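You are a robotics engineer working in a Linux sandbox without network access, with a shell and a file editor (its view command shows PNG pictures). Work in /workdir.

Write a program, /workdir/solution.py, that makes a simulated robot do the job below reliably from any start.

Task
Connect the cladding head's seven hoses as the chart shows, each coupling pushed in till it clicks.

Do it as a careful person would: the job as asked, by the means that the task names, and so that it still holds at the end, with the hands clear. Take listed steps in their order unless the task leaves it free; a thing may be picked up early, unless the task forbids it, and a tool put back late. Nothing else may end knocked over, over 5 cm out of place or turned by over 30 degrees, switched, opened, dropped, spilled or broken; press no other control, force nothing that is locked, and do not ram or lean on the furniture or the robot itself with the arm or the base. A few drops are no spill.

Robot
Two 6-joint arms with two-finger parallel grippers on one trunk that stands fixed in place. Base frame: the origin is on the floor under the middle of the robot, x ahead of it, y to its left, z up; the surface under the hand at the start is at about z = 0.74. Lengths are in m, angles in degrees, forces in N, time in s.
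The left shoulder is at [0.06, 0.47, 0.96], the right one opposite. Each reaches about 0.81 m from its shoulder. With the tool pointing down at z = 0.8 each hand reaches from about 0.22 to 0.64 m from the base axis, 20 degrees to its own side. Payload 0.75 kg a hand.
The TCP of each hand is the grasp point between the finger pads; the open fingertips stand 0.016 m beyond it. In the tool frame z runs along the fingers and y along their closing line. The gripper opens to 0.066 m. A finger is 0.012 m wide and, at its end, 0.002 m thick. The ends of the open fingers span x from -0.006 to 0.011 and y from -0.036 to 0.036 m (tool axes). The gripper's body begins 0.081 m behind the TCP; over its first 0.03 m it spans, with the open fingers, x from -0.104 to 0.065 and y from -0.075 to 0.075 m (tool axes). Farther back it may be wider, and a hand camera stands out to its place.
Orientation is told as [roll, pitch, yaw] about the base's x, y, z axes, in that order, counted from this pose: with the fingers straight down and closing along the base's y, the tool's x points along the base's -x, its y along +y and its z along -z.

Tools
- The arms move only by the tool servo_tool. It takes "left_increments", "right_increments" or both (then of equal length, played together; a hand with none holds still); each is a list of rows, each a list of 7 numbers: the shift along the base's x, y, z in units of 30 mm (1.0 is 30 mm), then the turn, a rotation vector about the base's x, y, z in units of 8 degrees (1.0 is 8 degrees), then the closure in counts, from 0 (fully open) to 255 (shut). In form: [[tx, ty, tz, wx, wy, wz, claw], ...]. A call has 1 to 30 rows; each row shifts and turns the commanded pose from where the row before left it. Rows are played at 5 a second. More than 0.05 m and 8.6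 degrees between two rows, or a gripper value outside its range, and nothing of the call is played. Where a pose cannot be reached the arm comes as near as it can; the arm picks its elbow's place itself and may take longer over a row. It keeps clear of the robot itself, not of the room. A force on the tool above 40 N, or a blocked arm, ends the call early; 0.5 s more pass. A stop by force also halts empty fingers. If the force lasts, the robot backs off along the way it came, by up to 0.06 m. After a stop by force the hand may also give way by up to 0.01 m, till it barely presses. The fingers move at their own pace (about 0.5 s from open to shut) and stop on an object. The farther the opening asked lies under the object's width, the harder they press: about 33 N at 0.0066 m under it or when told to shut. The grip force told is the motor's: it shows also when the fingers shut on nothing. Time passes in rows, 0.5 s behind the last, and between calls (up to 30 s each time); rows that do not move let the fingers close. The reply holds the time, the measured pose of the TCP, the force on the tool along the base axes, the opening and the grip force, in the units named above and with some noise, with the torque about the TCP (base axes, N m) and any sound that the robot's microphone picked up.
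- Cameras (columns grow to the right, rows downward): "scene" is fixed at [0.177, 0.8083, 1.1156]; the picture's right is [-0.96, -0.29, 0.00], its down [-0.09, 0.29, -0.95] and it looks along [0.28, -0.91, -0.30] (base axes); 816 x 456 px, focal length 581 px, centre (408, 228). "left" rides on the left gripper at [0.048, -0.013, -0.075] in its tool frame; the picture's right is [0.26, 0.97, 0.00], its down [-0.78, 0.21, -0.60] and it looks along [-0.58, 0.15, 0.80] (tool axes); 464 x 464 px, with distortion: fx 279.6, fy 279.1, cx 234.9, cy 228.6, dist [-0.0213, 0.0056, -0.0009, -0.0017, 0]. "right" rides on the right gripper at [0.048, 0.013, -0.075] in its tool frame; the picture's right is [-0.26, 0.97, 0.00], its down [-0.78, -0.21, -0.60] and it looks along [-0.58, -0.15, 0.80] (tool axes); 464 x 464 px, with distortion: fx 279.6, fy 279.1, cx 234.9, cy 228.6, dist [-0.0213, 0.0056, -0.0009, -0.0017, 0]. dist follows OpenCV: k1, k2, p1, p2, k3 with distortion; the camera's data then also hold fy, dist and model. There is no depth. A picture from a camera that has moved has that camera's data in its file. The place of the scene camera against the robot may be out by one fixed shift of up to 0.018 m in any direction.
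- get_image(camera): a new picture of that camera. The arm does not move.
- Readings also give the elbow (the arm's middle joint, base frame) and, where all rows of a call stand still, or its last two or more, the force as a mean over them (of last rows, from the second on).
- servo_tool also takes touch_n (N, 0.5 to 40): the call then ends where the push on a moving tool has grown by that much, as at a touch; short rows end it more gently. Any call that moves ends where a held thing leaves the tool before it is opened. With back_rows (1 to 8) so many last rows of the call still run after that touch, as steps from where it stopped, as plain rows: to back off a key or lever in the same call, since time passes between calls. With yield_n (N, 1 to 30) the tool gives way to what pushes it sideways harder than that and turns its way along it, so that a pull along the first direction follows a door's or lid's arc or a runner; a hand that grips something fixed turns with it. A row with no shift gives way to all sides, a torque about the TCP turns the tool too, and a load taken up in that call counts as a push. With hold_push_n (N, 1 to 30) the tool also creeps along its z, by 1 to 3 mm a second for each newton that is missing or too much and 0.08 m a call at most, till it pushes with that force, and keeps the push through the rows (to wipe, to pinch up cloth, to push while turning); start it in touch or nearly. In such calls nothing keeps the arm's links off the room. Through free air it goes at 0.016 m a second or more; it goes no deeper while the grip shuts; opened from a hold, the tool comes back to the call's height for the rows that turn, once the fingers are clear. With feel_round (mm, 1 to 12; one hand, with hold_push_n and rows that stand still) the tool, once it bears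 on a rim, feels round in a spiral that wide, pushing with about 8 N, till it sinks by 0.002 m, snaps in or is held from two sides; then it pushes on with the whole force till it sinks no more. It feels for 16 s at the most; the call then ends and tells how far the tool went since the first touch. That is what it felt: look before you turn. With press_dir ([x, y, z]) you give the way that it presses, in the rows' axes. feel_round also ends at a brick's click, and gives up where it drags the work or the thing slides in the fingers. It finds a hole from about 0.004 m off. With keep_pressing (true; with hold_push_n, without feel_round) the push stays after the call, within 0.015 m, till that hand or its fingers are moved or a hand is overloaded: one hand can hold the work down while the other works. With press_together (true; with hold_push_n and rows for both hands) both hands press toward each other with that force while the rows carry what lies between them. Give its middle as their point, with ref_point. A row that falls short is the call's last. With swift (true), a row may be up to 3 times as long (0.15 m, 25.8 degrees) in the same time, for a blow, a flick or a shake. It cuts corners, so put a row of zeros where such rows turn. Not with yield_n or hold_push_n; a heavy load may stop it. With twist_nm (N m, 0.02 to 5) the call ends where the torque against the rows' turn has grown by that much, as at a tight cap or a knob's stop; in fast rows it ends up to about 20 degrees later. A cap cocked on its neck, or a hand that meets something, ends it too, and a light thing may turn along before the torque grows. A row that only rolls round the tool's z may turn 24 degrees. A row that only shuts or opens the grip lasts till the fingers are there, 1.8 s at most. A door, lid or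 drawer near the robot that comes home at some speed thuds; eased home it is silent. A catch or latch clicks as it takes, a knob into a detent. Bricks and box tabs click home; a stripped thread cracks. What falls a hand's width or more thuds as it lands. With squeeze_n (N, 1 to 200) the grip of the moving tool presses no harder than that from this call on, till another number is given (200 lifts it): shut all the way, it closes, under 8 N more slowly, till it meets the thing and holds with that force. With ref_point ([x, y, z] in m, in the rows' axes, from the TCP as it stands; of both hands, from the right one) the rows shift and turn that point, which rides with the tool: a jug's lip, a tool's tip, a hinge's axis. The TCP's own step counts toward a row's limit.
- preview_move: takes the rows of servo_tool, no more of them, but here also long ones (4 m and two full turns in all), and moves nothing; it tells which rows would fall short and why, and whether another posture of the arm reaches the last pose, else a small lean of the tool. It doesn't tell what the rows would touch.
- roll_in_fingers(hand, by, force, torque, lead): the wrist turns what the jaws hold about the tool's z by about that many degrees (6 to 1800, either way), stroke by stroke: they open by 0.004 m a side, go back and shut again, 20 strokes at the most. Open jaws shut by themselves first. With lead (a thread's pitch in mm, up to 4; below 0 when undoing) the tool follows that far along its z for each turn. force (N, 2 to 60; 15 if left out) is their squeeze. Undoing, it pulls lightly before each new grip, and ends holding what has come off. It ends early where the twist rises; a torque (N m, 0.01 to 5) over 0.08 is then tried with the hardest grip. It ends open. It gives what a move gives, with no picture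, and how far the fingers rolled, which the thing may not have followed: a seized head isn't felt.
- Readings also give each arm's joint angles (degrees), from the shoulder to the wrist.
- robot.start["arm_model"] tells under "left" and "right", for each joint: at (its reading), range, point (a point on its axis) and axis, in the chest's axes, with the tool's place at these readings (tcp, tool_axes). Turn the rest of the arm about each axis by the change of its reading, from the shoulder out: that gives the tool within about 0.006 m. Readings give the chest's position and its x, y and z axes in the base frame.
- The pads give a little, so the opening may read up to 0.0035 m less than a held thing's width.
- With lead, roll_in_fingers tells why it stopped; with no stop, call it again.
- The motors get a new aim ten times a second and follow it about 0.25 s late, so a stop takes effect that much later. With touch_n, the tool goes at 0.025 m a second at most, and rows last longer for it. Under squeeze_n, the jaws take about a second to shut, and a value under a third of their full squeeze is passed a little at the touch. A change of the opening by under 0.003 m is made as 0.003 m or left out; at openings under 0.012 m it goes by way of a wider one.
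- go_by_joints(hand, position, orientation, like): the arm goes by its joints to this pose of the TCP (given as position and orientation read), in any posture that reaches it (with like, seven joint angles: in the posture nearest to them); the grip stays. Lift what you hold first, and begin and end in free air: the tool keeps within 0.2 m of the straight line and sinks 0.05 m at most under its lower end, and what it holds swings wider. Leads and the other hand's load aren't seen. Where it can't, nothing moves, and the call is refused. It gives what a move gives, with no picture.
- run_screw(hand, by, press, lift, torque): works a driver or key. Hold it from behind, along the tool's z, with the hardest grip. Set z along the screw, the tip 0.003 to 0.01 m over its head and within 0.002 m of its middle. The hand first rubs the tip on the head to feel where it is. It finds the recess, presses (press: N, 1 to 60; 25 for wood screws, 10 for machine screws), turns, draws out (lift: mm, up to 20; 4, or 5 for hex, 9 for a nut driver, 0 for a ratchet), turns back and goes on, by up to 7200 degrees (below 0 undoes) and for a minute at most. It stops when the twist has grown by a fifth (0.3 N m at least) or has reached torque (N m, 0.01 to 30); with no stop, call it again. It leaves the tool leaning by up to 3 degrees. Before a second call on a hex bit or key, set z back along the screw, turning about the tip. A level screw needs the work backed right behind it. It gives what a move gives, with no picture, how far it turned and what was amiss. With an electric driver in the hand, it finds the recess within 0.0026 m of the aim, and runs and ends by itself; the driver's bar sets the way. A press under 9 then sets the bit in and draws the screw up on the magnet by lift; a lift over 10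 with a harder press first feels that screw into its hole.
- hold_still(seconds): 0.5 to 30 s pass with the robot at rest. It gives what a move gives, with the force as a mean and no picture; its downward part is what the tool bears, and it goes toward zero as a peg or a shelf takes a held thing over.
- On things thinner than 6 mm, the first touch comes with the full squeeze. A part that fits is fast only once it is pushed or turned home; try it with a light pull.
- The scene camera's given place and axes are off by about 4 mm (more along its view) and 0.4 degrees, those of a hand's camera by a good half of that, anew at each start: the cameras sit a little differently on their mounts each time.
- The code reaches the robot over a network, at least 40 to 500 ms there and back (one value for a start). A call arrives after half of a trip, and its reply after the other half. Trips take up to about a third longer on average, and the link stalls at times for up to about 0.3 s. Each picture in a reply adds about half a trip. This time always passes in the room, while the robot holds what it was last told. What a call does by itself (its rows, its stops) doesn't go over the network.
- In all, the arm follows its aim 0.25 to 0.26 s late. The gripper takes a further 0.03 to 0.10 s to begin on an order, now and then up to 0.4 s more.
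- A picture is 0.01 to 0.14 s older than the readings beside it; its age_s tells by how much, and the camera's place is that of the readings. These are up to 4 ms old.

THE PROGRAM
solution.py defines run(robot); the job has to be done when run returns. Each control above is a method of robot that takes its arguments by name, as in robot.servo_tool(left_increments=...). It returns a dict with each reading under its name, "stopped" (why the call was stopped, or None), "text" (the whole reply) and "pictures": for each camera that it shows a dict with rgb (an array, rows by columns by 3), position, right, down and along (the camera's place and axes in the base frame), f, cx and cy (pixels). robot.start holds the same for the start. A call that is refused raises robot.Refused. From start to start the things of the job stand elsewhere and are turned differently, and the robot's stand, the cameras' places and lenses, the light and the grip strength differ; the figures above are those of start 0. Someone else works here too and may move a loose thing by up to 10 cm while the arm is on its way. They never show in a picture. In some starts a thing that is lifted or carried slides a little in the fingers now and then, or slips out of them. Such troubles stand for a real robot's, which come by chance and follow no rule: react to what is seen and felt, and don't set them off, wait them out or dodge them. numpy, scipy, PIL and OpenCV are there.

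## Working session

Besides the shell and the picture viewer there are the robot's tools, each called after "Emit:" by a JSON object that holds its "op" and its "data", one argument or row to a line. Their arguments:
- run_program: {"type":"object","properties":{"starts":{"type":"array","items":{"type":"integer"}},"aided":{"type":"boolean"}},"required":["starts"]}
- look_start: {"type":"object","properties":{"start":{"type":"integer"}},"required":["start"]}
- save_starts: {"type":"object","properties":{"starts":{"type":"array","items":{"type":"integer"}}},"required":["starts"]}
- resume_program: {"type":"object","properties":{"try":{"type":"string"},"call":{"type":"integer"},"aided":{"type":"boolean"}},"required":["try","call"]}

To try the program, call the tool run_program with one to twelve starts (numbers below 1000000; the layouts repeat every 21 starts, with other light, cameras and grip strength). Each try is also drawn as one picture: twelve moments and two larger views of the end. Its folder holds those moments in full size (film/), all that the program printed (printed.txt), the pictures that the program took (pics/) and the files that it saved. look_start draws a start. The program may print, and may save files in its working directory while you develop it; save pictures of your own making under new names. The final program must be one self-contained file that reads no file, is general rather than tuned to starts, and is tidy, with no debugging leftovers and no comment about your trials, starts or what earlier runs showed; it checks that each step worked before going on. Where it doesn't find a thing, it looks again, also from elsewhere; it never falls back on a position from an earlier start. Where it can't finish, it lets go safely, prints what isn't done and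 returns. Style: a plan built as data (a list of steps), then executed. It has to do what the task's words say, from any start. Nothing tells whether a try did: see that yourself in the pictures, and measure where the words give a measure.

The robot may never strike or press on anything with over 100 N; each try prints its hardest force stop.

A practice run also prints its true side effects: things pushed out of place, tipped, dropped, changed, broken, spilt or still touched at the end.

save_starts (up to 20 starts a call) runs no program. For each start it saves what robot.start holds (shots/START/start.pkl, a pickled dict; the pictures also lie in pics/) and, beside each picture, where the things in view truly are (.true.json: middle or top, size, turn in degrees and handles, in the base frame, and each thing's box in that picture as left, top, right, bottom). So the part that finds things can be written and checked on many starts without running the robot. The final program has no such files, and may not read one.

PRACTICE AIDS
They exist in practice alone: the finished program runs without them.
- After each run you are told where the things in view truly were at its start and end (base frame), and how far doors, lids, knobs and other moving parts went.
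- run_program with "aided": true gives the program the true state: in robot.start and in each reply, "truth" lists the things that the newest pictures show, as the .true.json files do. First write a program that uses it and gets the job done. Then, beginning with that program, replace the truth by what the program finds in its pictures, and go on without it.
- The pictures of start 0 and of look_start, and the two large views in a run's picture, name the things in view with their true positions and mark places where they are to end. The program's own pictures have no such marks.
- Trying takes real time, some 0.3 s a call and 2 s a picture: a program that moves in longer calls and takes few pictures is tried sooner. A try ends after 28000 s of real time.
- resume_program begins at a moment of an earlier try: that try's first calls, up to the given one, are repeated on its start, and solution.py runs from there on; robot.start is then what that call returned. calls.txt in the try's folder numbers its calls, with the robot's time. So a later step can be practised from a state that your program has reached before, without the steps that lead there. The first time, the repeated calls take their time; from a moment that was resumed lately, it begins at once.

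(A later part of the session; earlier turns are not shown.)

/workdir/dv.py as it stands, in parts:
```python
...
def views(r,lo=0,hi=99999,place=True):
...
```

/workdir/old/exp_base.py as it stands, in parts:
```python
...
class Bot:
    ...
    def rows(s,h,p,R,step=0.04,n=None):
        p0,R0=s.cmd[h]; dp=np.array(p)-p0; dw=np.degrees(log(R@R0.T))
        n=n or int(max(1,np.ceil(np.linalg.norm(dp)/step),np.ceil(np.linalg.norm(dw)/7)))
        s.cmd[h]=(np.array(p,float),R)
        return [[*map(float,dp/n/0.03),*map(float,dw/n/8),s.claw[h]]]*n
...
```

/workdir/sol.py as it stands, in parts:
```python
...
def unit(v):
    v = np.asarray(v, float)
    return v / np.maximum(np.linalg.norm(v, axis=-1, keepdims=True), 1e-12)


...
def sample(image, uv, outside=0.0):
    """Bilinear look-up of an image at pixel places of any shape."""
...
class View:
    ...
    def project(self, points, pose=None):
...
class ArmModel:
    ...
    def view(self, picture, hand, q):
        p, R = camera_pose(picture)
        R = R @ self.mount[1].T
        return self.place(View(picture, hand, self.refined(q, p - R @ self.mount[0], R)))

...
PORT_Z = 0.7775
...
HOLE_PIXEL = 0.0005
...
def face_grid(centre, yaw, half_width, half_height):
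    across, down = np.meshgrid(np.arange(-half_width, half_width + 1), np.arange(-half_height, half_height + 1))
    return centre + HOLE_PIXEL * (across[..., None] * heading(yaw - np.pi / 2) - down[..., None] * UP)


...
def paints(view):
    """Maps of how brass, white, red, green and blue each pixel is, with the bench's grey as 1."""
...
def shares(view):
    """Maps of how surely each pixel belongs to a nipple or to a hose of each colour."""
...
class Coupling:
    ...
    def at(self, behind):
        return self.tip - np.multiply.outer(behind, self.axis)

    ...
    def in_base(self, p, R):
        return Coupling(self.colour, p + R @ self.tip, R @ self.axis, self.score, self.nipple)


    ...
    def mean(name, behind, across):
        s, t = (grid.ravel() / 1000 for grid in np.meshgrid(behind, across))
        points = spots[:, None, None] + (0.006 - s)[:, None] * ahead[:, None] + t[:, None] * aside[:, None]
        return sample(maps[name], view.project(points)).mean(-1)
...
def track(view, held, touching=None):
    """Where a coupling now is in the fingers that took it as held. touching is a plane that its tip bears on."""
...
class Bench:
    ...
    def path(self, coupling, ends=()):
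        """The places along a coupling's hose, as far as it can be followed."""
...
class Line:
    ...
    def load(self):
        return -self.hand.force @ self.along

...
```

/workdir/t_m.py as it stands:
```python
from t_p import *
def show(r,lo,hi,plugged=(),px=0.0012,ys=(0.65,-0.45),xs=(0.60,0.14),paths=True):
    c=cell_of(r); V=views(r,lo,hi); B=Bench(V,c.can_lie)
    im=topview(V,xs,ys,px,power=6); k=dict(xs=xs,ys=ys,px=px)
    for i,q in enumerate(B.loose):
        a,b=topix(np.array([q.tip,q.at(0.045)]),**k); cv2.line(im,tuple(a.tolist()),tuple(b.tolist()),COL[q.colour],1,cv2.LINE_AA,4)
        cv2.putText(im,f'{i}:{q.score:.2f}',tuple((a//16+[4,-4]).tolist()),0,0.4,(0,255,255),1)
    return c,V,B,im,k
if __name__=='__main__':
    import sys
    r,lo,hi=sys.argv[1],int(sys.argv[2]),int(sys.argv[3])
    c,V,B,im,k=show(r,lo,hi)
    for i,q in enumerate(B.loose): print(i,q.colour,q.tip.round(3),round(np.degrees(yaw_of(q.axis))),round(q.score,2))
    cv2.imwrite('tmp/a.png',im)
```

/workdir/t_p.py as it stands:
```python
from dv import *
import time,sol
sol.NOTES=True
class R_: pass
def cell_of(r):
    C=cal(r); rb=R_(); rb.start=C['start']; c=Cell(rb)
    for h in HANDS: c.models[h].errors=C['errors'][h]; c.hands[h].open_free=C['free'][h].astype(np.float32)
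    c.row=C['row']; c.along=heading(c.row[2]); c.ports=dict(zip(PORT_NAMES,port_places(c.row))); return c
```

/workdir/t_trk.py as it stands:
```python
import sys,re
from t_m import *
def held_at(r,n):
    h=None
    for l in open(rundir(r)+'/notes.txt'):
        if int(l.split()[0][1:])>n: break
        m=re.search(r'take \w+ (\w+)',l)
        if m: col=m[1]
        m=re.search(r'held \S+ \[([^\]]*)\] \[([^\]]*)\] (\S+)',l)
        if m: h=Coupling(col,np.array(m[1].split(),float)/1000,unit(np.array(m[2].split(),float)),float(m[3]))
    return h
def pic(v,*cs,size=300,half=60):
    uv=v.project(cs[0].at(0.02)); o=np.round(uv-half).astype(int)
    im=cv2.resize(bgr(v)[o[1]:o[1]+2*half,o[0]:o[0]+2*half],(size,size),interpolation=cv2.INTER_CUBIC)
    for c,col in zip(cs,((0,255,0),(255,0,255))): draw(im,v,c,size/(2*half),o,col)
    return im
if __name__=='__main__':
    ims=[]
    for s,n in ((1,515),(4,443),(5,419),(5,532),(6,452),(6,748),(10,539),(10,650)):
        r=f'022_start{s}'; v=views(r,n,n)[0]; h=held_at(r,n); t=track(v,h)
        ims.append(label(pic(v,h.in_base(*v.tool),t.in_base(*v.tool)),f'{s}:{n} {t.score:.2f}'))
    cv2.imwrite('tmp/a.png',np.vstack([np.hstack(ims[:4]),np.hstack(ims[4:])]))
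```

View /workdir/tmp/a.png

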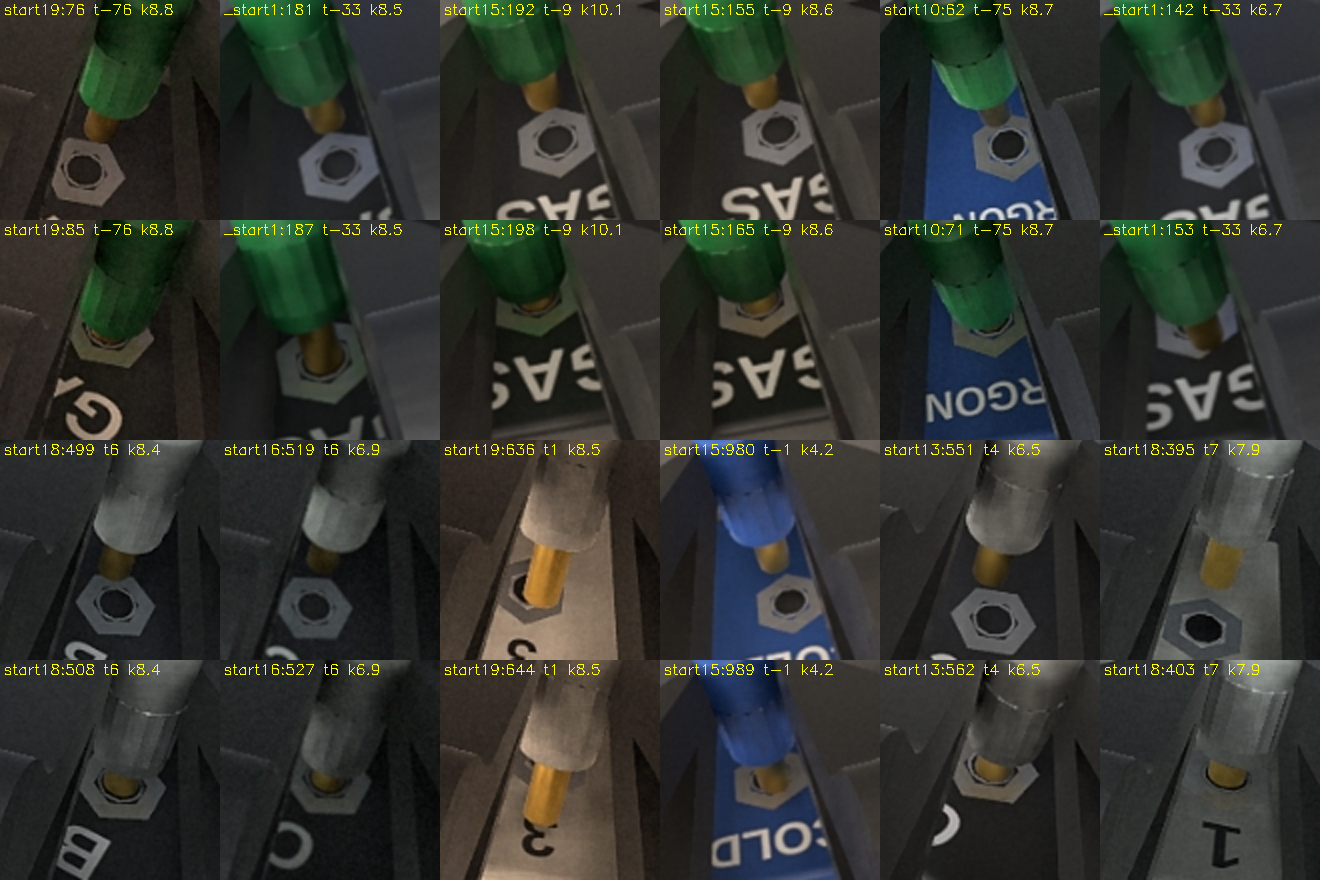

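```bash
cd /workdir && cat > t_e3.py <<'E'
import sys,pickle
from t_trk import *
import sol; sol.NOTES=False
R=pickle.load(open('tmp/ent.pkl','rb'))
def strip(view,held):
    now = held.in_base(*view.tool)
    aside = unit(np.cross(now.axis, now.tip - view.p))
    points = now.at(np.arange(-0.012, 0.030, 0.0005))[:, None] + np.arange(-0.007, 0.0071, 0.0005)[:, None] * aside
    uv=view.project(points); m=paints(view)
    return dict(rgb=sample(view.rgb,uv),brass=sample(m['brass'],uv),light=sample(m['light'],uv),green=sample(m['green'],uv),red=sample(m['red'],uv),share=sample(shares(view)['brass'],uv))
for r in R:
    v0=views(r['d'],r['nl'],r['nl'])[0]; v=views(r['d'],r['n'],r['n'])[0]
    h=held_at(r['d'],r['nl']); now=track(v0,h)
    r['s0']=strip(v0,now); r['s']=strip(v,now)
pickle.dump(R,open('tmp/ent2.pkl','wb'))
E
time python3 t_e3.py; python3 - <<'E'
import pickle,numpy as np
R=pickle.load(open('/workdir/tmp/ent2.pkl','rb'))
def L1(s): return np.clip(s['share'].sum(1)/6,0,1).sum()*0.5
def L2(s):
    rg=s['red']+0.7*np.maximum(s['brass'],0)
    q=np.clip((s['brass']/(s['light']+0.1)-0.08)/0.12,0,1)*(rg>0.02*s['light'])
    return np.clip((q.sum(1)-2)/5,0,1).sum()*0.5
for r in R:
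    r['known']=abs(r['true'][1])<12 and r['true'][2]>-25
for f in (L1,L2):
    print(f.__name__)
    for lo,hi in ((-9,2.5),(2.5,4.5),(4.5,5.5),(5.5,6.5),(6.5,7.5),(7.5,15)):
        S=[r for r in R if r['known'] and lo<r['true'][0]<=hi]
        print(lo,hi,len(S),'before',np.percentile([f(r['s0']) for r in S],[0,5,50,95,100]).round(1),'after',np.percentile([f(r['s']) for r in S],[0,5,50,95,100]).round(1),'ratio',np.percentile([f(r['s'])/f(r['s0']) for r in S],[0,5,50,95,100]).round(2))
    for ok in (True,False):
        S=[r for r in R if not r['known'] and r['ok']==ok]
        print('unknown',ok,len(S),'before',np.percentile([f(r['s0']) for r in S],[0,5,50,95,100]).round(1),'after',np.percentile([f(r['s']) for r in S],[0,5,50,95,100]).round(1),'ratio',np.percentile([f(r['s'])/f(r['s0']) for r in S],[0,5,50,95,100]).round(2))
E
```

```text
L1
-9 2.5 57 before [ 7.7  8.3 10.5 19.4 21.6] after [ 7.7 10.2 12.7 20.8 22.3] ratio [0.94 0.98 1.15 1.63 1.71]
2.5 4.5 8 before [10.5 10.5 12.7 16.  17.1] after [ 8.1  8.4 10.2 12.3 12.4] ratio [0.73 0.74 0.82 0.9  0.9 ]
4.5 5.5 2 before [12.2 12.4 14.  15.6 15.8] after [ 7.1  7.3  8.9 10.5 10.7] ratio [0.58 0.59 0.63 0.67 0.68]
5.5 6.5 25 before [ 7.7  8.4 10.5 12.2 13. ] after [0.4 2.8 5.5 7.8 8.2] ratio [0.03 0.31 0.51 0.75 0.77]
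6.5 7.5 155 before [ 6.   7.6 10.  11.3 12.2] after [0.  0.1 3.1 5.7 7.1] ratio [0.   0.01 0.3  0.53 0.63]
7.5 15 85 before [ 6.4  6.9 10.  12.  12.8] after [0.  0.  2.3 4.9 8. ] ratio [0.   0.   0.23 0.48 0.66]
unknown True 93 before [ 1.8  6.   8.9 10.9 11.9] after [ 0.   0.2  2.4  7.3 12. ] ratio [0.   0.03 0.28 0.77 1.26]
unknown False 25 before [ 5.8  6.2  9.6 14.  14.4] after [ 0.1  8.6 11.7 19.  19.6] ratio [0.01 0.79 1.2  2.1  2.43]
L2
-9 2.5 57 before [ 7.7  8.6 10.6 19.4 21.5] after [ 7.9 10.3 13.1 20.4 21.7] ratio [0.93 0.97 1.21 1.64 1.75]
2.5 4.5 8 before [10.5 10.6 12.9 15.9 17. ] after [ 8.   8.3 11.  12.4 12.6] ratio [0.66 0.69 0.86 0.96 0.96]
4.5 5.5 2 before [12.5 12.7 14.1 15.5 15.7] after [ 7.   7.2  8.6 10.  10.2] ratio [0.56 0.57 0.61 0.64 0.65]
5.5 6.5 25 before [ 8.2  8.5 10.8 12.4 13.2] after [ 0.2  2.8  6.   9.1 10.1] ratio [0.01 0.3  0.56 0.89 0.94]
6.5 7.5 155 before [ 6.4  7.6 10.2 11.5 12.4] after [0.  0.  3.5 6.8 8.8] ratio [0.   0.   0.33 0.63 0.81]
7.5 15 85 before [ 6.7  7.2 10.1 11.7 13. ] after [0.  0.  2.6 5.4 9.1] ratio [0.   0.   0.23 0.52 0.75]
unknown True 93 before [ 1.6  6.5  8.7 10.7 12.1] after [ 0.   0.   1.2  4.9 10.2] ratio [0.   0.   0.13 0.42 1.03]
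unknown False 25 before [ 5.6  6.3  9.1 13.3 13.7] after [ 0.   7.5 11.5 18.1 19.3] ratio [0.   0.72 1.24 2.1  2.2 ]
real	2m22.865s
user	2m20.919s
sys	0m2.081s
```

```bash
cd /workdir && python3 - <<'E'
import pickle,numpy as np
R=pickle.load(open('/workdir/tmp/ent2.pkl','rb'))
def L1(s): return np.clip(s['share'].sum(1)/6,0,1).sum()*0.5
def L3(s):
    rg=s['red']+0.7*np.maximum(s['brass'],0)
    return np.clip((s['share']*(rg>0.02*s['light'])).sum(1)/6,0,1).sum()*0.5
for r in sorted(R,key=lambda r:L3(r['s'])):
    a,b=L3(r['s']),L3(r['s0'])
    known=abs(r['true'][1])<12 and r['true'][2]>-25
    if 5.6<a<10.6 or (a>=10.6 and (r['ok'] or r['kin']>5)) or (a<=5.6 and (r['kin']<6.5 or np.isnan(r['kin']))): print(r['d'][-11:],r['n'],r['port'],'true',r['true'].round(0) if known else '?','kin',r['kin'],'load',r['load'],'pic',r['pic'],'ok',r['ok'],'feel',r['feel'],'L',round(a,1),round(b,1),round(a/b,2))
E
```

```text
028_start16 562 C true [ 7. -0. -1.] kin 5.6 load 19.8 pic 5.5 ok False feel True L 3.5 10.7 0.33
028_start13 759 4 true [ 6. -2.  1.] kin nan load 0 pic 11.4 ok False feel True L 3.6 11.9 0.3
028_start14 408 2 true [ 7. -0.  0.] kin 8.9 load 11.4 pic 8.3 ok True feel False L 5.7 10.0 0.57
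028_start18 468 B true [ 7. -0.  0.] kin 8.7 load 12.2 pic 6.6 ok False feel False L 5.7 10.8 0.53
/022_start9 205 D true [ 6. -0.  1.] kin 8.9 load 11.2 pic 9.2 ok True feel False L 5.8 9.6 0.6
022_start20 534 4 true [ 6. -0. -1.] kin 6.3 load 14.7 pic 7.0 ok False feel True L 5.9 10.5 0.56
/022_start8 399 C true [ 7. -0.  0.] kin 8.8 load 15.1 pic 8.9 ok True feel False L 5.9 10.3 0.57
028_start16 736 4 true [ 6. -0. -2.] kin 7.7 load 21.4 pic 6.7 ok False feel True L 6.0 10.2 0.59
/022_start5 613 4 true [ 8. -0.  0.] kin 8.8 load 16.0 pic 6.6 ok False feel False L 6.1 11.3 0.54
028_start13 475 C true [ 7. -0.  0.] kin 8.5 load 14.4 pic 5.0 ok False feel False L 6.4 10.9 0.59
028_start18 1094 3 true [ 6. -0. -1.] kin 7.9 load 15.9 pic 7.7 ok False feel True L 6.4 10.9 0.59
028_start18 540 B true [ 6. -0. -1.] kin 8.6 load 3.8 pic 8.8 ok True feel True L 6.7 11.5 0.58
028_start19 590 C true [ 7. -0.  0.] kin 8.5 load 11.6 pic 8.2 ok True feel False L 6.8 11.6 0.59
028_start15 288 2 true [ 6. -0. -1.] kin 7.4 load 17.0 pic 2.0 ok False feel True L 6.8 11.1 0.61
028_start18 403 1 true [ 7. -0. -1.] kin 7.9 load 15.7 pic 1.5 ok False feel True L 7.0 12.2 0.57
028_start18 661 1 true [ 6.  2. -1.] kin 8.4 load 18.4 pic 6.5 ok True feel True L 7.0 13.0 0.54
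028_start13 744 4 true [ 6. -0. -1.] kin 7.0 load 16.1 pic 1.5 ok False feel False L 7.0 11.8 0.6
028_start18 953 3 true [ 5.  1. -2.] kin 8.1 load 19.7 pic 3.6 ok False feel True L 7.1 12.1 0.58
028_start14 168 GAS true ? kin 7.7 load 19.9 pic 6.2 ok False feel False L 7.3 10.5 0.7
028_start16 527 C true [ 6. -0. -2.] kin 6.9 load 20.7 pic 6.1 ok False feel True L 7.3 9.6 0.76
/022_start5 519 4 true [ 6. -0.  1.] kin 9.1 load 11.3 pic 4.2 ok False feel False L 7.4 10.8 0.69
/028_start7 542 A true [ 8. -0.  0.] kin 9.1 load 18.0 pic 8.9 ok True feel False L 7.4 12.1 0.62
/028_start4 842 COLD true [ 1. -0.  0.] kin 2.2 load 10.8 pic 1.9 ok False feel False L 7.6 7.7 1.0
028_start12 108 ARGON true ? kin 2.7 load 11.2 pic 3.6 ok False feel False L 7.7 5.1 1.51
022_start20 885 OUT true ? kin 9.0 load 11.2 pic 8.5 ok True feel False L 7.7 9.7 0.8
028_start18 508 B true [ 6. -1. -2.] kin 8.4 load 20.7 pic 8.1 ok False feel True L 7.8 10.2 0.77
028_start18 349 1 true [ 4. -0. -1.] kin 2.8 load 11.7 pic 3.7 ok False feel False L 8.1 10.5 0.77
028_start18 625 1 true [ 6.  2. -1.] kin 6.2 load 14.9 pic 2.8 ok False feel True L 8.2 11.9 0.69
028_start16 544 C true [ 4. -1. -3.] kin 2.6 load 13.9 pic 2.6 ok False feel False L 8.9 10.5 0.85
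/022_start5 799 WARM true ? kin 2.2 load 9.4 pic 2.4 ok False feel False L 9.3 7.7 1.2
028_start15 989 COLD true [-1.  2.  3.] kin 4.2 load 15.7 pic 8.3 ok True feel False L 9.4 7.6 1.23
028_start18 935 3 true [ 4.  1. -1.] kin 3.2 load 10.6 pic 5.1 ok False feel False L 9.8 11.2 0.88
028_start13 562 C true [4. 3. 1.] kin 6.5 load 6.6 pic 6.1 ok False feel False L 9.8 13.1 0.75
/022_start5 68 ARGON true ? kin 1.9 load 9.0 pic 1.7 ok False feel False L 9.9 5.4 1.82
/022_start1 153 GAS true ? kin 6.7 load 17.6 pic 6.0 ok False feel False L 10.1 8.6 1.17
028_start19 820 IN true [ 0. -0. -1.] kin 1.1 load 9.1 pic 0.9 ok False feel False L 10.1 9.0 1.12
022_start20 517 4 true [ 1. -0.  0.] kin 0.9 load 9.6 pic 1.2 ok False feel False L 10.2 10.5 0.97
022_start10 585 A true [ 5. -1. -2.] kin 6.6 load 24.3 pic 6.7 ok False feel False L 10.2 15.6 0.66
/028_start4 392 B true [ 0. -1.  0.] kin 1.8 load 10.9 pic 1.6 ok False feel False L 10.2 9.2 1.11
/022_start0 837 OUT true ? kin 1.4 load 9.9 pic 1.3 ok False feel False L 10.3 9.5 1.08
028_start13 692 4 true [ 1. -0.  0.] kin 2.2 load 12.2 pic 2.2 ok False feel False L 10.3 10.5 0.99
022_start20 502 4 true [ 1. -0.  0.] kin 1.9 load 9.7 pic 1.8 ok False feel False L 10.4 10.1 1.03
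/022_start4 329 1 true [ 1. -0. -1.] kin 2.4 load 11.2 pic 1.5 ok False feel False L 10.4 10.1 1.03
028_start15 165 GAS true ? kin 8.6 load 14.7 pic 8.3 ok False feel False L 10.4 8.7 1.2
022_start20 701 A true [ 0. -0.  0.] kin 1.7 load 10.2 pic 1.5 ok False feel False L 10.4 9.6 1.08
028_start16 624 C true [ 0. -1.  0.] kin 0.6 load 10.0 pic 0.4 ok False feel False L 10.5 9.6 1.09
028_start18 975 3 true [ 3.  1. -4.] kin 4.1 load 17.1 pic -0.7 ok False feel False L 10.5 13.4 0.79
028_start13 541 C true [-1.  6.  6.] kin 9.3 load 4.5 pic 8.5 ok False feel False L 12.9 13.2 0.98
/022_start1 187 GAS true ? kin 8.5 load 0.5 pic 8.4 ok False feel True L 13.9 8.9 1.56
028_start14 578 C true [ 0. -1. -1.] kin 5.9 load 10.4 pic 2.7 ok False feel False L 17.0 16.6 1.03
028_start19 644 3 true [ 1. -1.  5.] kin 8.5 load 7.2 pic 7.0 ok True feel False L 18.6 18.5 1.0
028_start17 330 B true [ 0. -2.  0.] kin 6.5 load 17.6 pic 0.2 ok False feel False L 20.1 19.9 1.01
```

```bash
cd /workdir && grep -n "HOME_DEPTH =" parts/*.py; grep -n -B6 -A3 ">> .*force" runs/028_start19/notes.txt | cut -c1-220 | tail -40; python3 - <<'E'
import json,glob
f=sorted(glob.glob('/workdir/shots/0/pics/*.true.json'))
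for g in f:
    T=json.load(open(g))
    T=T if isinstance(T,list) else T.get('things',T)
    for t in T:
        if 'coupling' not in t['name'] and 'hose' not in t['name']: print(g[-22:],{k:v for k,v in t.items() if k!='box'})
E
```

```text
parts/p45_bench.py:7:HOME_DEPTH = 0.013
108-[276 358s 487r]    line 2 0.013 moved [-0.1  0.  -0.1] -0.3 score 0.67 hole [-0.4  0.6 -0.5]
109-[279 361s 492r]    front [-1.3 -0.4  0.9] [-2.2 -0.2  0.8]
110-[280 379s 519r]    >> None ['the left tool went since the first touch: [0.0091, 0.0008, 0.0016]']
111-[281 380s 521r]    >> None ['heard: snap']
112-[281 380s 521r]       in [19.9  0.5 -1.3] [-15.   -1.8   1.9]
113-[283 382s 523r]    entered? True 14.7 [-0.   1.3 -1.8] score 0.25 feel True eased [-24.4   2.    2. ]
114:[284 383s 524r]    >> stopped in row 1 (left hand): the force on the tool passed its limit at 44 N (the readings are from after the stop); the commanded pose is now the measured one ['stopped in row 1 (left hand): th
115-[284 383s 524r] PLUGGED 2
116-[296 398s 535r] SURVEY [287, 289, 291, 292, 294, 296]
117-[296 398s 537r] FIRST white B left side 1 curl 1 giver left cost -1.5 at [0.4419 0.0842 0.747 ] of 6
```

```bash
cd /workdir && python3 - <<'E'
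import pickle,numpy as np,glob
def log(d):
    out=[]
    with open(d+'/log.pkl','rb') as f:
        while True:
            try: out.append(pickle.load(f))
            except EOFError: return out
L=log('runs/028_start19')
for n,name,kw,r in L:
    if 278<=n<=286:
        h='left'; rows=kw.get('left_increments')
        print(n,name,None if rows is None else (np.array(rows)[:,:3].sum(0)*30).round(1), None if rows is None else rows[-1][6],r.get('left_position'),r.get('left_force'),r.get('left_gripper_width'))
print()
for d in sorted(glob.glob('runs/028*')):
    L=log(d)
    for i,(n,name,kw,r) in enumerate(L):
        if 'feel_round' in kw:
            h='left' if 'left_increments' in kw else 'right'
            seq=[x for x in L[i-1:i+6] if x[1]=='servo_tool' and h+'_increments' in x[2]]
            print(d[-7:],n,' | '.join(f"{np.array(x[2][h+'_increments'])[:,0].sum()*30:.0f}>{(x[3][h+'_position'][0]-seq[0][3][h+'_position'][0])*1000:.1f} {x[3][h+'_force'][0]:.0f}N" for x in seq))
E
```

```text
278 servo_tool [ 3.6 -0.2  0.6] 255 [0.501, 0.3802, 0.7911] [-3.3, -0.5, 0.3] 0.0124
279 servo_tool [ 3.1 -0.9 -0.3] 255 [0.5044, 0.3794, 0.7913] [-2.2, -0.2, 0.8] 0.0124
280 servo_tool [0. 0. 0.] 255 [0.5197, 0.381, 0.7911] [-19.9, -0.3, -3.3] 0.0126
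281 servo_tool [3.7 1.4 5.4] 255 [0.5257, 0.3803, 0.7892] [-15.0, -1.8, 1.9] 0.0126
282 get_image None None None None None
283 servo_tool [ 8.5 -0.8 -6.7] 255 [0.5301, 0.3802, 0.7894] [-24.4, 2.0, 2.0] 0.0129
284 servo_tool [0. 0. 0.] 174 [0.5317, 0.3812, 0.7902] [-1.2, 0.0, 0.0] 0.0207
285 servo_tool [-17.3  -1.   61.6] 174 [0.5176, 0.3807, 0.8479] [2.8, -1.3, -1.7] 0.0205
286 servo_tool [-236.1 -343.   125. ] 0 [0.2804, 0.0374, 0.9767] [-0.9, 3.2, -1.2] 0.0655

start13 720 1>0.0 -3N | 0>9.1 1N | 6>8.9 -2N | 8>8.8 -10N | 5>9.1 -12N | 4>9.3 -17N
start13 758 2>0.0 -5N | 0>18.2 2N | 3>18.3 -6N | -7>12.6 5N | -7>5.7 4N | -7>-1.0 5N
start14 197 3>0.0 -4N | 0>6.5 -2N | 7>5.7 -3N | 5>5.9 -6N | 8>5.8 -16N | -16>6.2 -10N
start14 230 3>0.0 -2N | 0>1.8 -13N | 0>2.0 -14N | -8>1.2 -6N | -8>1.0 -6N | -7>1.1 -5N
start15 196 2>0.0 -4N | 0>11.4 -2N | 7>11.6 -3N | -3>11.6 -14N | 0>11.6 -6N | -38>-22.6 3N
start15 284 3>0.0 -3N | 0>8.4 -2N | 4>8.2 -2N | 5>8.3 -8N | 5>8.3 -17N | -9>8.3 -9N
start15 317 2>0.0 -4N | 0>15.1 -6N | 4>14.8 -10N | -3>14.6 -9N | 0>16.8 -7N | -29>-2.9 4N
start15 647 2>0.0 -3N | 0>10.3 -2N | 6>10.4 -3N | 8>10.4 -6N | 9>10.6 -13N | 6>10.8 -15N | 6>10.9 -22N
start16 358 3>0.0 -2N | 0>13.6 -9N | 4>13.7 -9N | 2>13.6 -17N | -7>13.7 -8N | -7>12.8 5N
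start16 523 2>0.0 -3N | 0>7.9 -2N | 7>7.7 -2N | 9>7.7 -12N | 6>7.9 -21N | -23>7.7 -3N
start16 557 2>0.0 -6N | 0>9.2 -1N | 7>9.2 -5N | 7>9.2 -7N | 10>9.2 -15N | 6>9.3 -20N
start16 731 2>0.0 -2N | 0>8.1 -2N | 5>8.1 -2N | 7>8.1 -10N | 3>8.1 -14N | 3>8.6 -21N
start16 766 3>0.0 -2N | 0>9.3 -1N | 5>9.5 -2N | 6>9.6 -7N | 6>9.6 -12N | 5>9.7 -16N
start17 608 2>0.0 -2N | 0>10.3 -2N | 4>10.0 -6N | -1>10.0 -6N | 0>13.0 -2N | -25>-10.5 2N
start18 363 2>0.0 -8N | 0>3.4 -8N | 10>4.6 -25N | -7>6.6 -7N | -8>6.4 -2N | -11>5.2 1N
start18 399 2>0.0 -2N | 0>9.2 -3N | 4>8.8 -3N | 4>8.9 -8N | 7>9.7 -16N | -27>9.4 4N
start18 503 4>0.0 -4N | 0>10.2 -1N | 6>9.6 -4N | 7>9.6 -9N | 7>9.4 -14N | 5>9.9 -21N
start18 538 3>0.0 -4N | 0>10.6 -3N | 6>10.2 -4N | -5>10.4 -6N | 0>11.7 -4N | -28>-16.6 4N
start18 621 2>0.0 -2N | 0>7.2 -2N | 4>7.2 -4N | 4>7.1 -7N | 8>7.5 -15N | -13>7.7 -10N
start18 656 3>0.0 -3N | 0>9.6 -2N | 4>9.0 -1N | 4>9.1 -8N | 6>9.2 -14N | 3>9.6 -18N
start18 948 4>0.0 -4N | 0>8.3 -2N | 4>7.6 -4N | 4>7.6 -9N | 5>7.8 -14N | 2>9.0 -20N
start18 989 3>0.0 -3N | 0>8.5 -1N | 4>8.5 -6N | 5>8.7 -8N | 7>8.7 -12N | 4>8.7 -16N
start18 1090 3>0.0 -2N | 0>9.5 -1N | 5>9.3 -4N | 6>9.4 -11N | 6>9.7 -16N | -14>9.6 -8N
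start18 1123 1>0.0 -2N | 0>10.7 -2N | 5>10.5 -2N | 4>10.4 -6N | 8>10.8 -12N | 3>10.9 -15N
start19 280 3>0.0 -2N | 0>15.3 -20N | 4>21.3 -15N | 8>25.7 -24N | 0>27.3 -1N | -17>13.2 3N
start19 418 2>0.0 -2N | 0>14.1 -18N | 4>17.3 -14N | 0>18.9 -20N | 0>27.7 -9N | -20>17.8 3N
_start4 638 3>0.0 -4N | 0>13.7 1N | 8>13.7 -5N | -3>13.9 -14N | 0>18.3 -4N | -31>-12.6 4N
_start5 1061 2>0.0 -2N | 0>14.2 -2N | 4>14.0 -6N | 2>13.7 -6N | -7>13.8 -1N | -7>13.3 10N
```

```bash
cd /workdir && ls shots/ | head -3; ls shots/0 shots/0/pics; python3 - <<'E'
import json,glob
f=sorted(glob.glob('/workdir/shots/0/**/*.true.json',recursive=True))
for g in f:
    T=json.load(open(g))
    print(g, str(T)[:1500])
    break
E
```

```text
0
1
10
shots/0:
pics
start.pkl

shots/0/pics:
000_left.json
000_left.png
000_left.true.json
000_right.json
000_right.png
000_right.true.json
000_scene.json
000_scene.png
000_scene.true.json
/workdir/shots/0/pics/000_left.true.json {'time_s': 0.0, 'things': [{'name': 'white hose', 'centre': [0.355, 0.31, 0.744], 'corners': [[0.279, 0.296, 0.743], [0.449, 0.274, 0.747], [0.454, 0.328, 0.747], [0.281, 0.34, 0.743]], 'top_z': 0.747, 'box': [306, 53, 411, 194]}, {'name': 'white hose coupling', 'centre': [0.48, 0.326, 0.747], 'size': [0.014, 0.014, 0.042], 'yaw': -95.0, 'tilt': 90, 'foot_top_z': [0.74, 0.754]}, {'name': 'white hose coupling', 'centre': [0.475, 0.272, 0.747], 'size': [0.014, 0.014, 0.042], 'yaw': -95.0, 'tilt': 90, 'foot_top_z': [0.74, 0.754], 'box': [293, 182, 311, 210]}, {'name': 'white hose', 'centre': [0.382, 0.116, 0.748], 'corners': [[0.329, 0.056, 0.744], [0.362, 0.037, 0.751], [0.434, 0.198, 0.75], [0.415, 0.207, 0.747]], 'top_z': 0.754, 'box': [148, 59, 272, 167]}, {'name': 'white hose coupling', 'centre': [0.43, 0.228, 0.747], 'size': [0.014, 0.014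, 0.042], 'yaw': -33.0, 'tilt': 90, 'foot_top_z': [0.739, 0.755], 'box': [269, 152, 293, 177]}, {'name': 'white hose coupling', 'centre': [0.443, 0.222, 0.747], 'size': [0.014, 0.014, 0.042], 'yaw': -21.0, 'tilt': 85, 'foot_top_z': [0.737, 0.758], 'box': [259, 163, 288, 183]}, {'name': 'white hose', 'centre': [0.331, 0.006, 0.744], 'corners': [[0.256, 0.027, 0.743], [0.4, -0.067, 0.747], [0.428, -0.021, 0.747], [0.278, 0.065, 0.743]], 'top_z': 0.747, 'box': [68, -13, 183, 132]}, {'name': 'white hose coupling', 'centre': [0.45, -0.034, 0.747], 'size': [0.014, 0.014, 0.042], 'yaw': -121.0, 'tilt': 90, 'foot_top_z': [0.74, 0.754], 'box': [92,
```

```bash
cd /workdir && python3 - <<'E'
import json,glob
seen={}
for g in sorted(glob.glob('/workdir/shots/*/pics/*.true.json')):
    for t in json.load(open(g))['things']:
        if 'hose' not in t['name'] and t['name'] not in seen: seen[t['name']]=1; print(g[15:],t)
E
grep -n -B8 -A2 ">> stopped" runs/028_start12/notes.txt | cut -c1-170 | head -60; cat parts/p30_ports.py | head -30
```

```text
327-[869 1141s 1485r]       push [ 3.7 -0.9  0. ] [-17.1   2.9   0.4] spare 5.1 
328-[870 1142s 1487r]       push [ 4.9 -1.  -0.6] [-16.9  -1.2   0.7] spare 0.7 
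329-[871 1145s 1495r]    >> None ['heard: snap']
330-[871 1145s 1495r]       rock [8.5 3.8 0.7] [-18.7  -0.5  -1.2] spare 2.8 snap
331-[873 1148s 1498r] PLUGGED A
332-[885 1162s 1507r] SURVEY [876, 878, 880, 881, 883, 885]
333-[885 1162s 1508r] FIRST blue IN right side -1 curl -1 giver right cost 6.7 at [ 0.5223 -0.096   0.7469] of 2
334-[887 1166s 1511r]    close [ 0.5215 -0.0951  0.7465] -0.01 0.61
335:[888 1168s 1512r]    >> stopped in row 2 (right hand): the force on the tool passed its limit at 45 N (the readings are from after the stop); the commanded pose is no
336-[888 1168s 1512r] TROUBLE stopped in row 2 (right hand): the force on the tool passed its limit at 45 N (the readings are from after the stop); the commanded pose is 
337-[914 1196s 1532r] SURVEY [891, 893, 895, 897, 899, 901, 904, 906, 908, 910, 912, 914]
338-[914 1196s 1533r] FIRST blue IN right side -1 curl -1 giver right cost 6.0 at [ 0.5435 -0.1172  0.7472] of 2
339-[917 1203s 1537r]    close [ 0.5424 -0.1144  0.7475] 0.01 0.59
340:[918 1206s 1538r]    >> stopped in row 2 (right hand): the force on the tool passed its limit at 57 N (the readings are from after the stop); the commanded pose is no
341-[918 1206s 1538r] TROUBLE stopped in row 2 (right hand): the force on the tool passed its limit at 57 N (the readings are from after the stop); the commanded pose is 
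342-[944 1232s 1556r] SURVEY [921, 923, 925, 927, 929, 931, 934, 936, 938, 940, 942, 944]
343-[944 1232s 1557r] FIRST blue COLD right side 1 curl 1 giver right cost 11.8 at [ 0.5205 -0.0963  0.7469] of 2
344-[947 1240s 1562r]    close [ 0.5213 -0.0952  0.7464] -0.02 0.7
345-[949 1242s 1563r]    close [ 0.521  -0.0961  0.7467] -0.04 0.66
346-[949 1242s 1563r] take right blue [ 0.5212 -0.0959  0.7472] 65 slope -0.0 score 0.64 hold 0.03 0.015 0.009
347:[950 1244s 1564r]    >> stopped in row 2 (right hand): the force on the tool passed its limit at 58 N (the readings are from after the stop); the commanded pose is no
348-[950 1244s 1564r] TROUBLE the fingers met something on their way down
349-[976 1271s 1583r] SURVEY [953, 955, 957, 959, 961, 963, 966, 968, 970, 972, 974, 976]
350-[976 1271s 1585r] FIRST blue COLD right side 1 curl 1 giver right cost 12.8 at [ 0.5436 -0.117   0.7471] of 2
351-[979 1279s 1589r]    close [ 0.5422 -0.1143  0.7474] 0.01 0.59
352:[980 1280s 1590r]    >> stopped in row 2 (right hand): the force on the tool passed its limit at 48 N (the readings are from after the stop); the commanded pose is no
353-[980 1280s 1590r] TROUBLE stopped in row 2 (right hand): the force on the tool passed its limit at 48 N (the readings are from after the stop); the commanded pose is 
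354-[1006 1308s 1608r] SURVEY [983, 985, 987, 989, 991, 993, 996, 998, 1000, 1002, 1004, 1006]
355-[1006 1308s 1610r] FIRST blue COLD right side 1 curl 1 giver right cost 17.7 at [ 0.5203 -0.0965  0.747 ] of 2
356-[1009 1315s 1614r]    close [ 0.5211 -0.0951  0.7463] -0.02 0.69
357-[1011 1317s 1616r]    close [ 0.5206 -0.0972  0.7476] -0.05 0.65
358-[1011 1317s 1616r] take right blue [ 0.521  -0.096   0.7472] 66 slope -0.0 score 0.64 hold 0.03 0.015 0.009
359:[1012 1319s 1616r]    >> stopped in row 2 (right hand): the force on the tool passed its limit at 57 N (the readings are from after the stop); the commanded pose is n
360-[1012 1319s 1616r] TROUBLE the fingers met something on their way down
361-[1038 1347s 1635r] SURVEY [1015, 1017, 1019, 1021, 1023, 1025, 1028, 1030, 1032, 1034, 1036, 1038]
362-[1038 1347s 1636r] FIRST blue IN right side -1 curl -1 giver right cost 17.9 at [ 0.5433 -0.1174  0.7474] of 2
363-[1041 1355s 1640r]    close [ 0.5425 -0.1146  0.7476] 0.01 0.59
364:[1042 1357s 1641r]    >> stopped in row 2 (right hand): the force on the tool passed its limit at 43 N (the readings are from after the stop); the commanded pose is n
365-[1042 1357s 1641r] TROUBLE stopped in row 2 (right hand): the force on the tool passed its limit at 43 N (the readings are from after the stop); the commanded pose is
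366-[1068 1384s 1659r] SURVEY [1045, 1047, 1049, 1051, 1053, 1055, 1058, 1060, 1062, 1064, 1066, 1068]
# ---------------------------------------------------------------- the row of ports

PORT_Z = 0.7775
PORT_NAMES = ["1", "2", "3", "4", "A", "B", "C", "D", "IN", "OUT", "GAS", "COLD", "WARM", "ARGON"]
PORT_OFFSETS = np.arange(14) * 0.038 + np.repeat([0.0, 0.054, 0.108], [4, 7, 3])
HOLE = cv2.GaussianBlur((np.hypot(*np.mgrid[-12:13, -12:13]) > 6.8).astype(np.float32), (0, 0), 1.2)
HOLE_PIXEL = 0.0005


def port_places(row):
    """The mouths of the ports in a row whose first one is at x, y and whose bores run along yaw."""
    return np.array([row[0], row[1], PORT_Z]) + PORT_OFFSETS[:, None] * heading(row[2] - np.pi / 2)


def face_grid(centre, yaw, half_width, half_height):
    across, down = np.meshgrid(np.arange(-half_width, half_width + 1), np.arange(-half_height, half_height + 1))
    return centre + HOLE_PIXEL * (across[..., None] * heading(yaw - np.pi / 2) - down[..., None] * UP)


def hole_scores(view, grid):
    """How much each place of a grid on the blocks' front looks like an empty port."""
    uv = view.project(grid)
    seen = cv2.erode((sample(view.free, uv) > 0.99).astype(np.uint8), np.ones(HOLE.shape))[12:-12, 12:-12]
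    return cv2.matchTemplate(sample(view.grey, uv), HOLE, cv2.TM_CCOEFF_NORMED) * seen


def find_hole(view, centre, yaw, reach):
    """The pixel of an empty port within reach of where it should be, or None."""
    n = int(reach / HOLE_PIXEL)
    x, y, score = peak(hole_scores(view, face_grid(centre, yaw, n + 12, n + 12)))
```

View /workdir/start0/pics/000_scene.png

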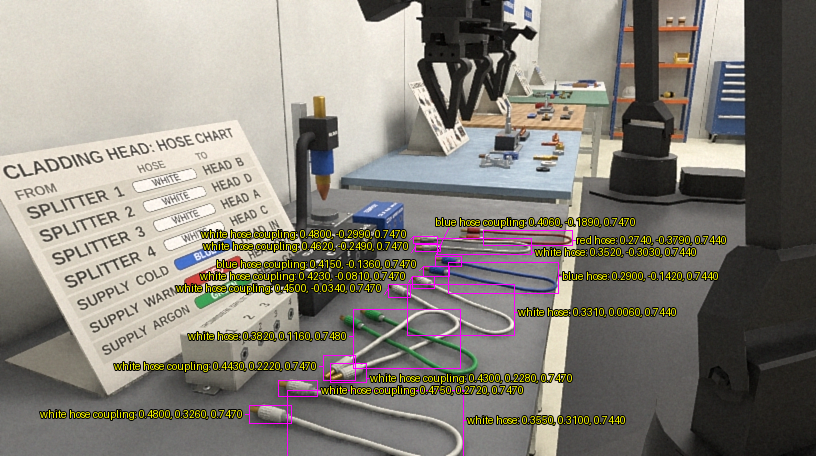

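```bash
cd /workdir && cat > tmp/face.py <<'E'
import sys; sys.path.insert(0,'/workdir')
from t_m import *
r='028_start12'; c=cell_of(r); V=views(r,0,45)
ims=[]
for v in V:
    g=face_grid(c.middle,c.row[2],680,110); uv=v.project(g)
    if sample(v.free,uv).mean()<0.35: continue
    im=sample(bgr(v),uv).copy()
    for z in (0.80,0.81,0.82):
        y=int(110-(z-PORT_Z)/HOLE_PIXEL)
        for x in range(0,1360,60): cv2.line(im,(x,y),(x+12,y),(0,255,255),1)
    ims.append(im[10:200])
print(len(ims)); cv2.imwrite('tmp/a.png',np.vstack(ims[::2][:5]))
E
python3 tmp/face.py
```

```text
13
```

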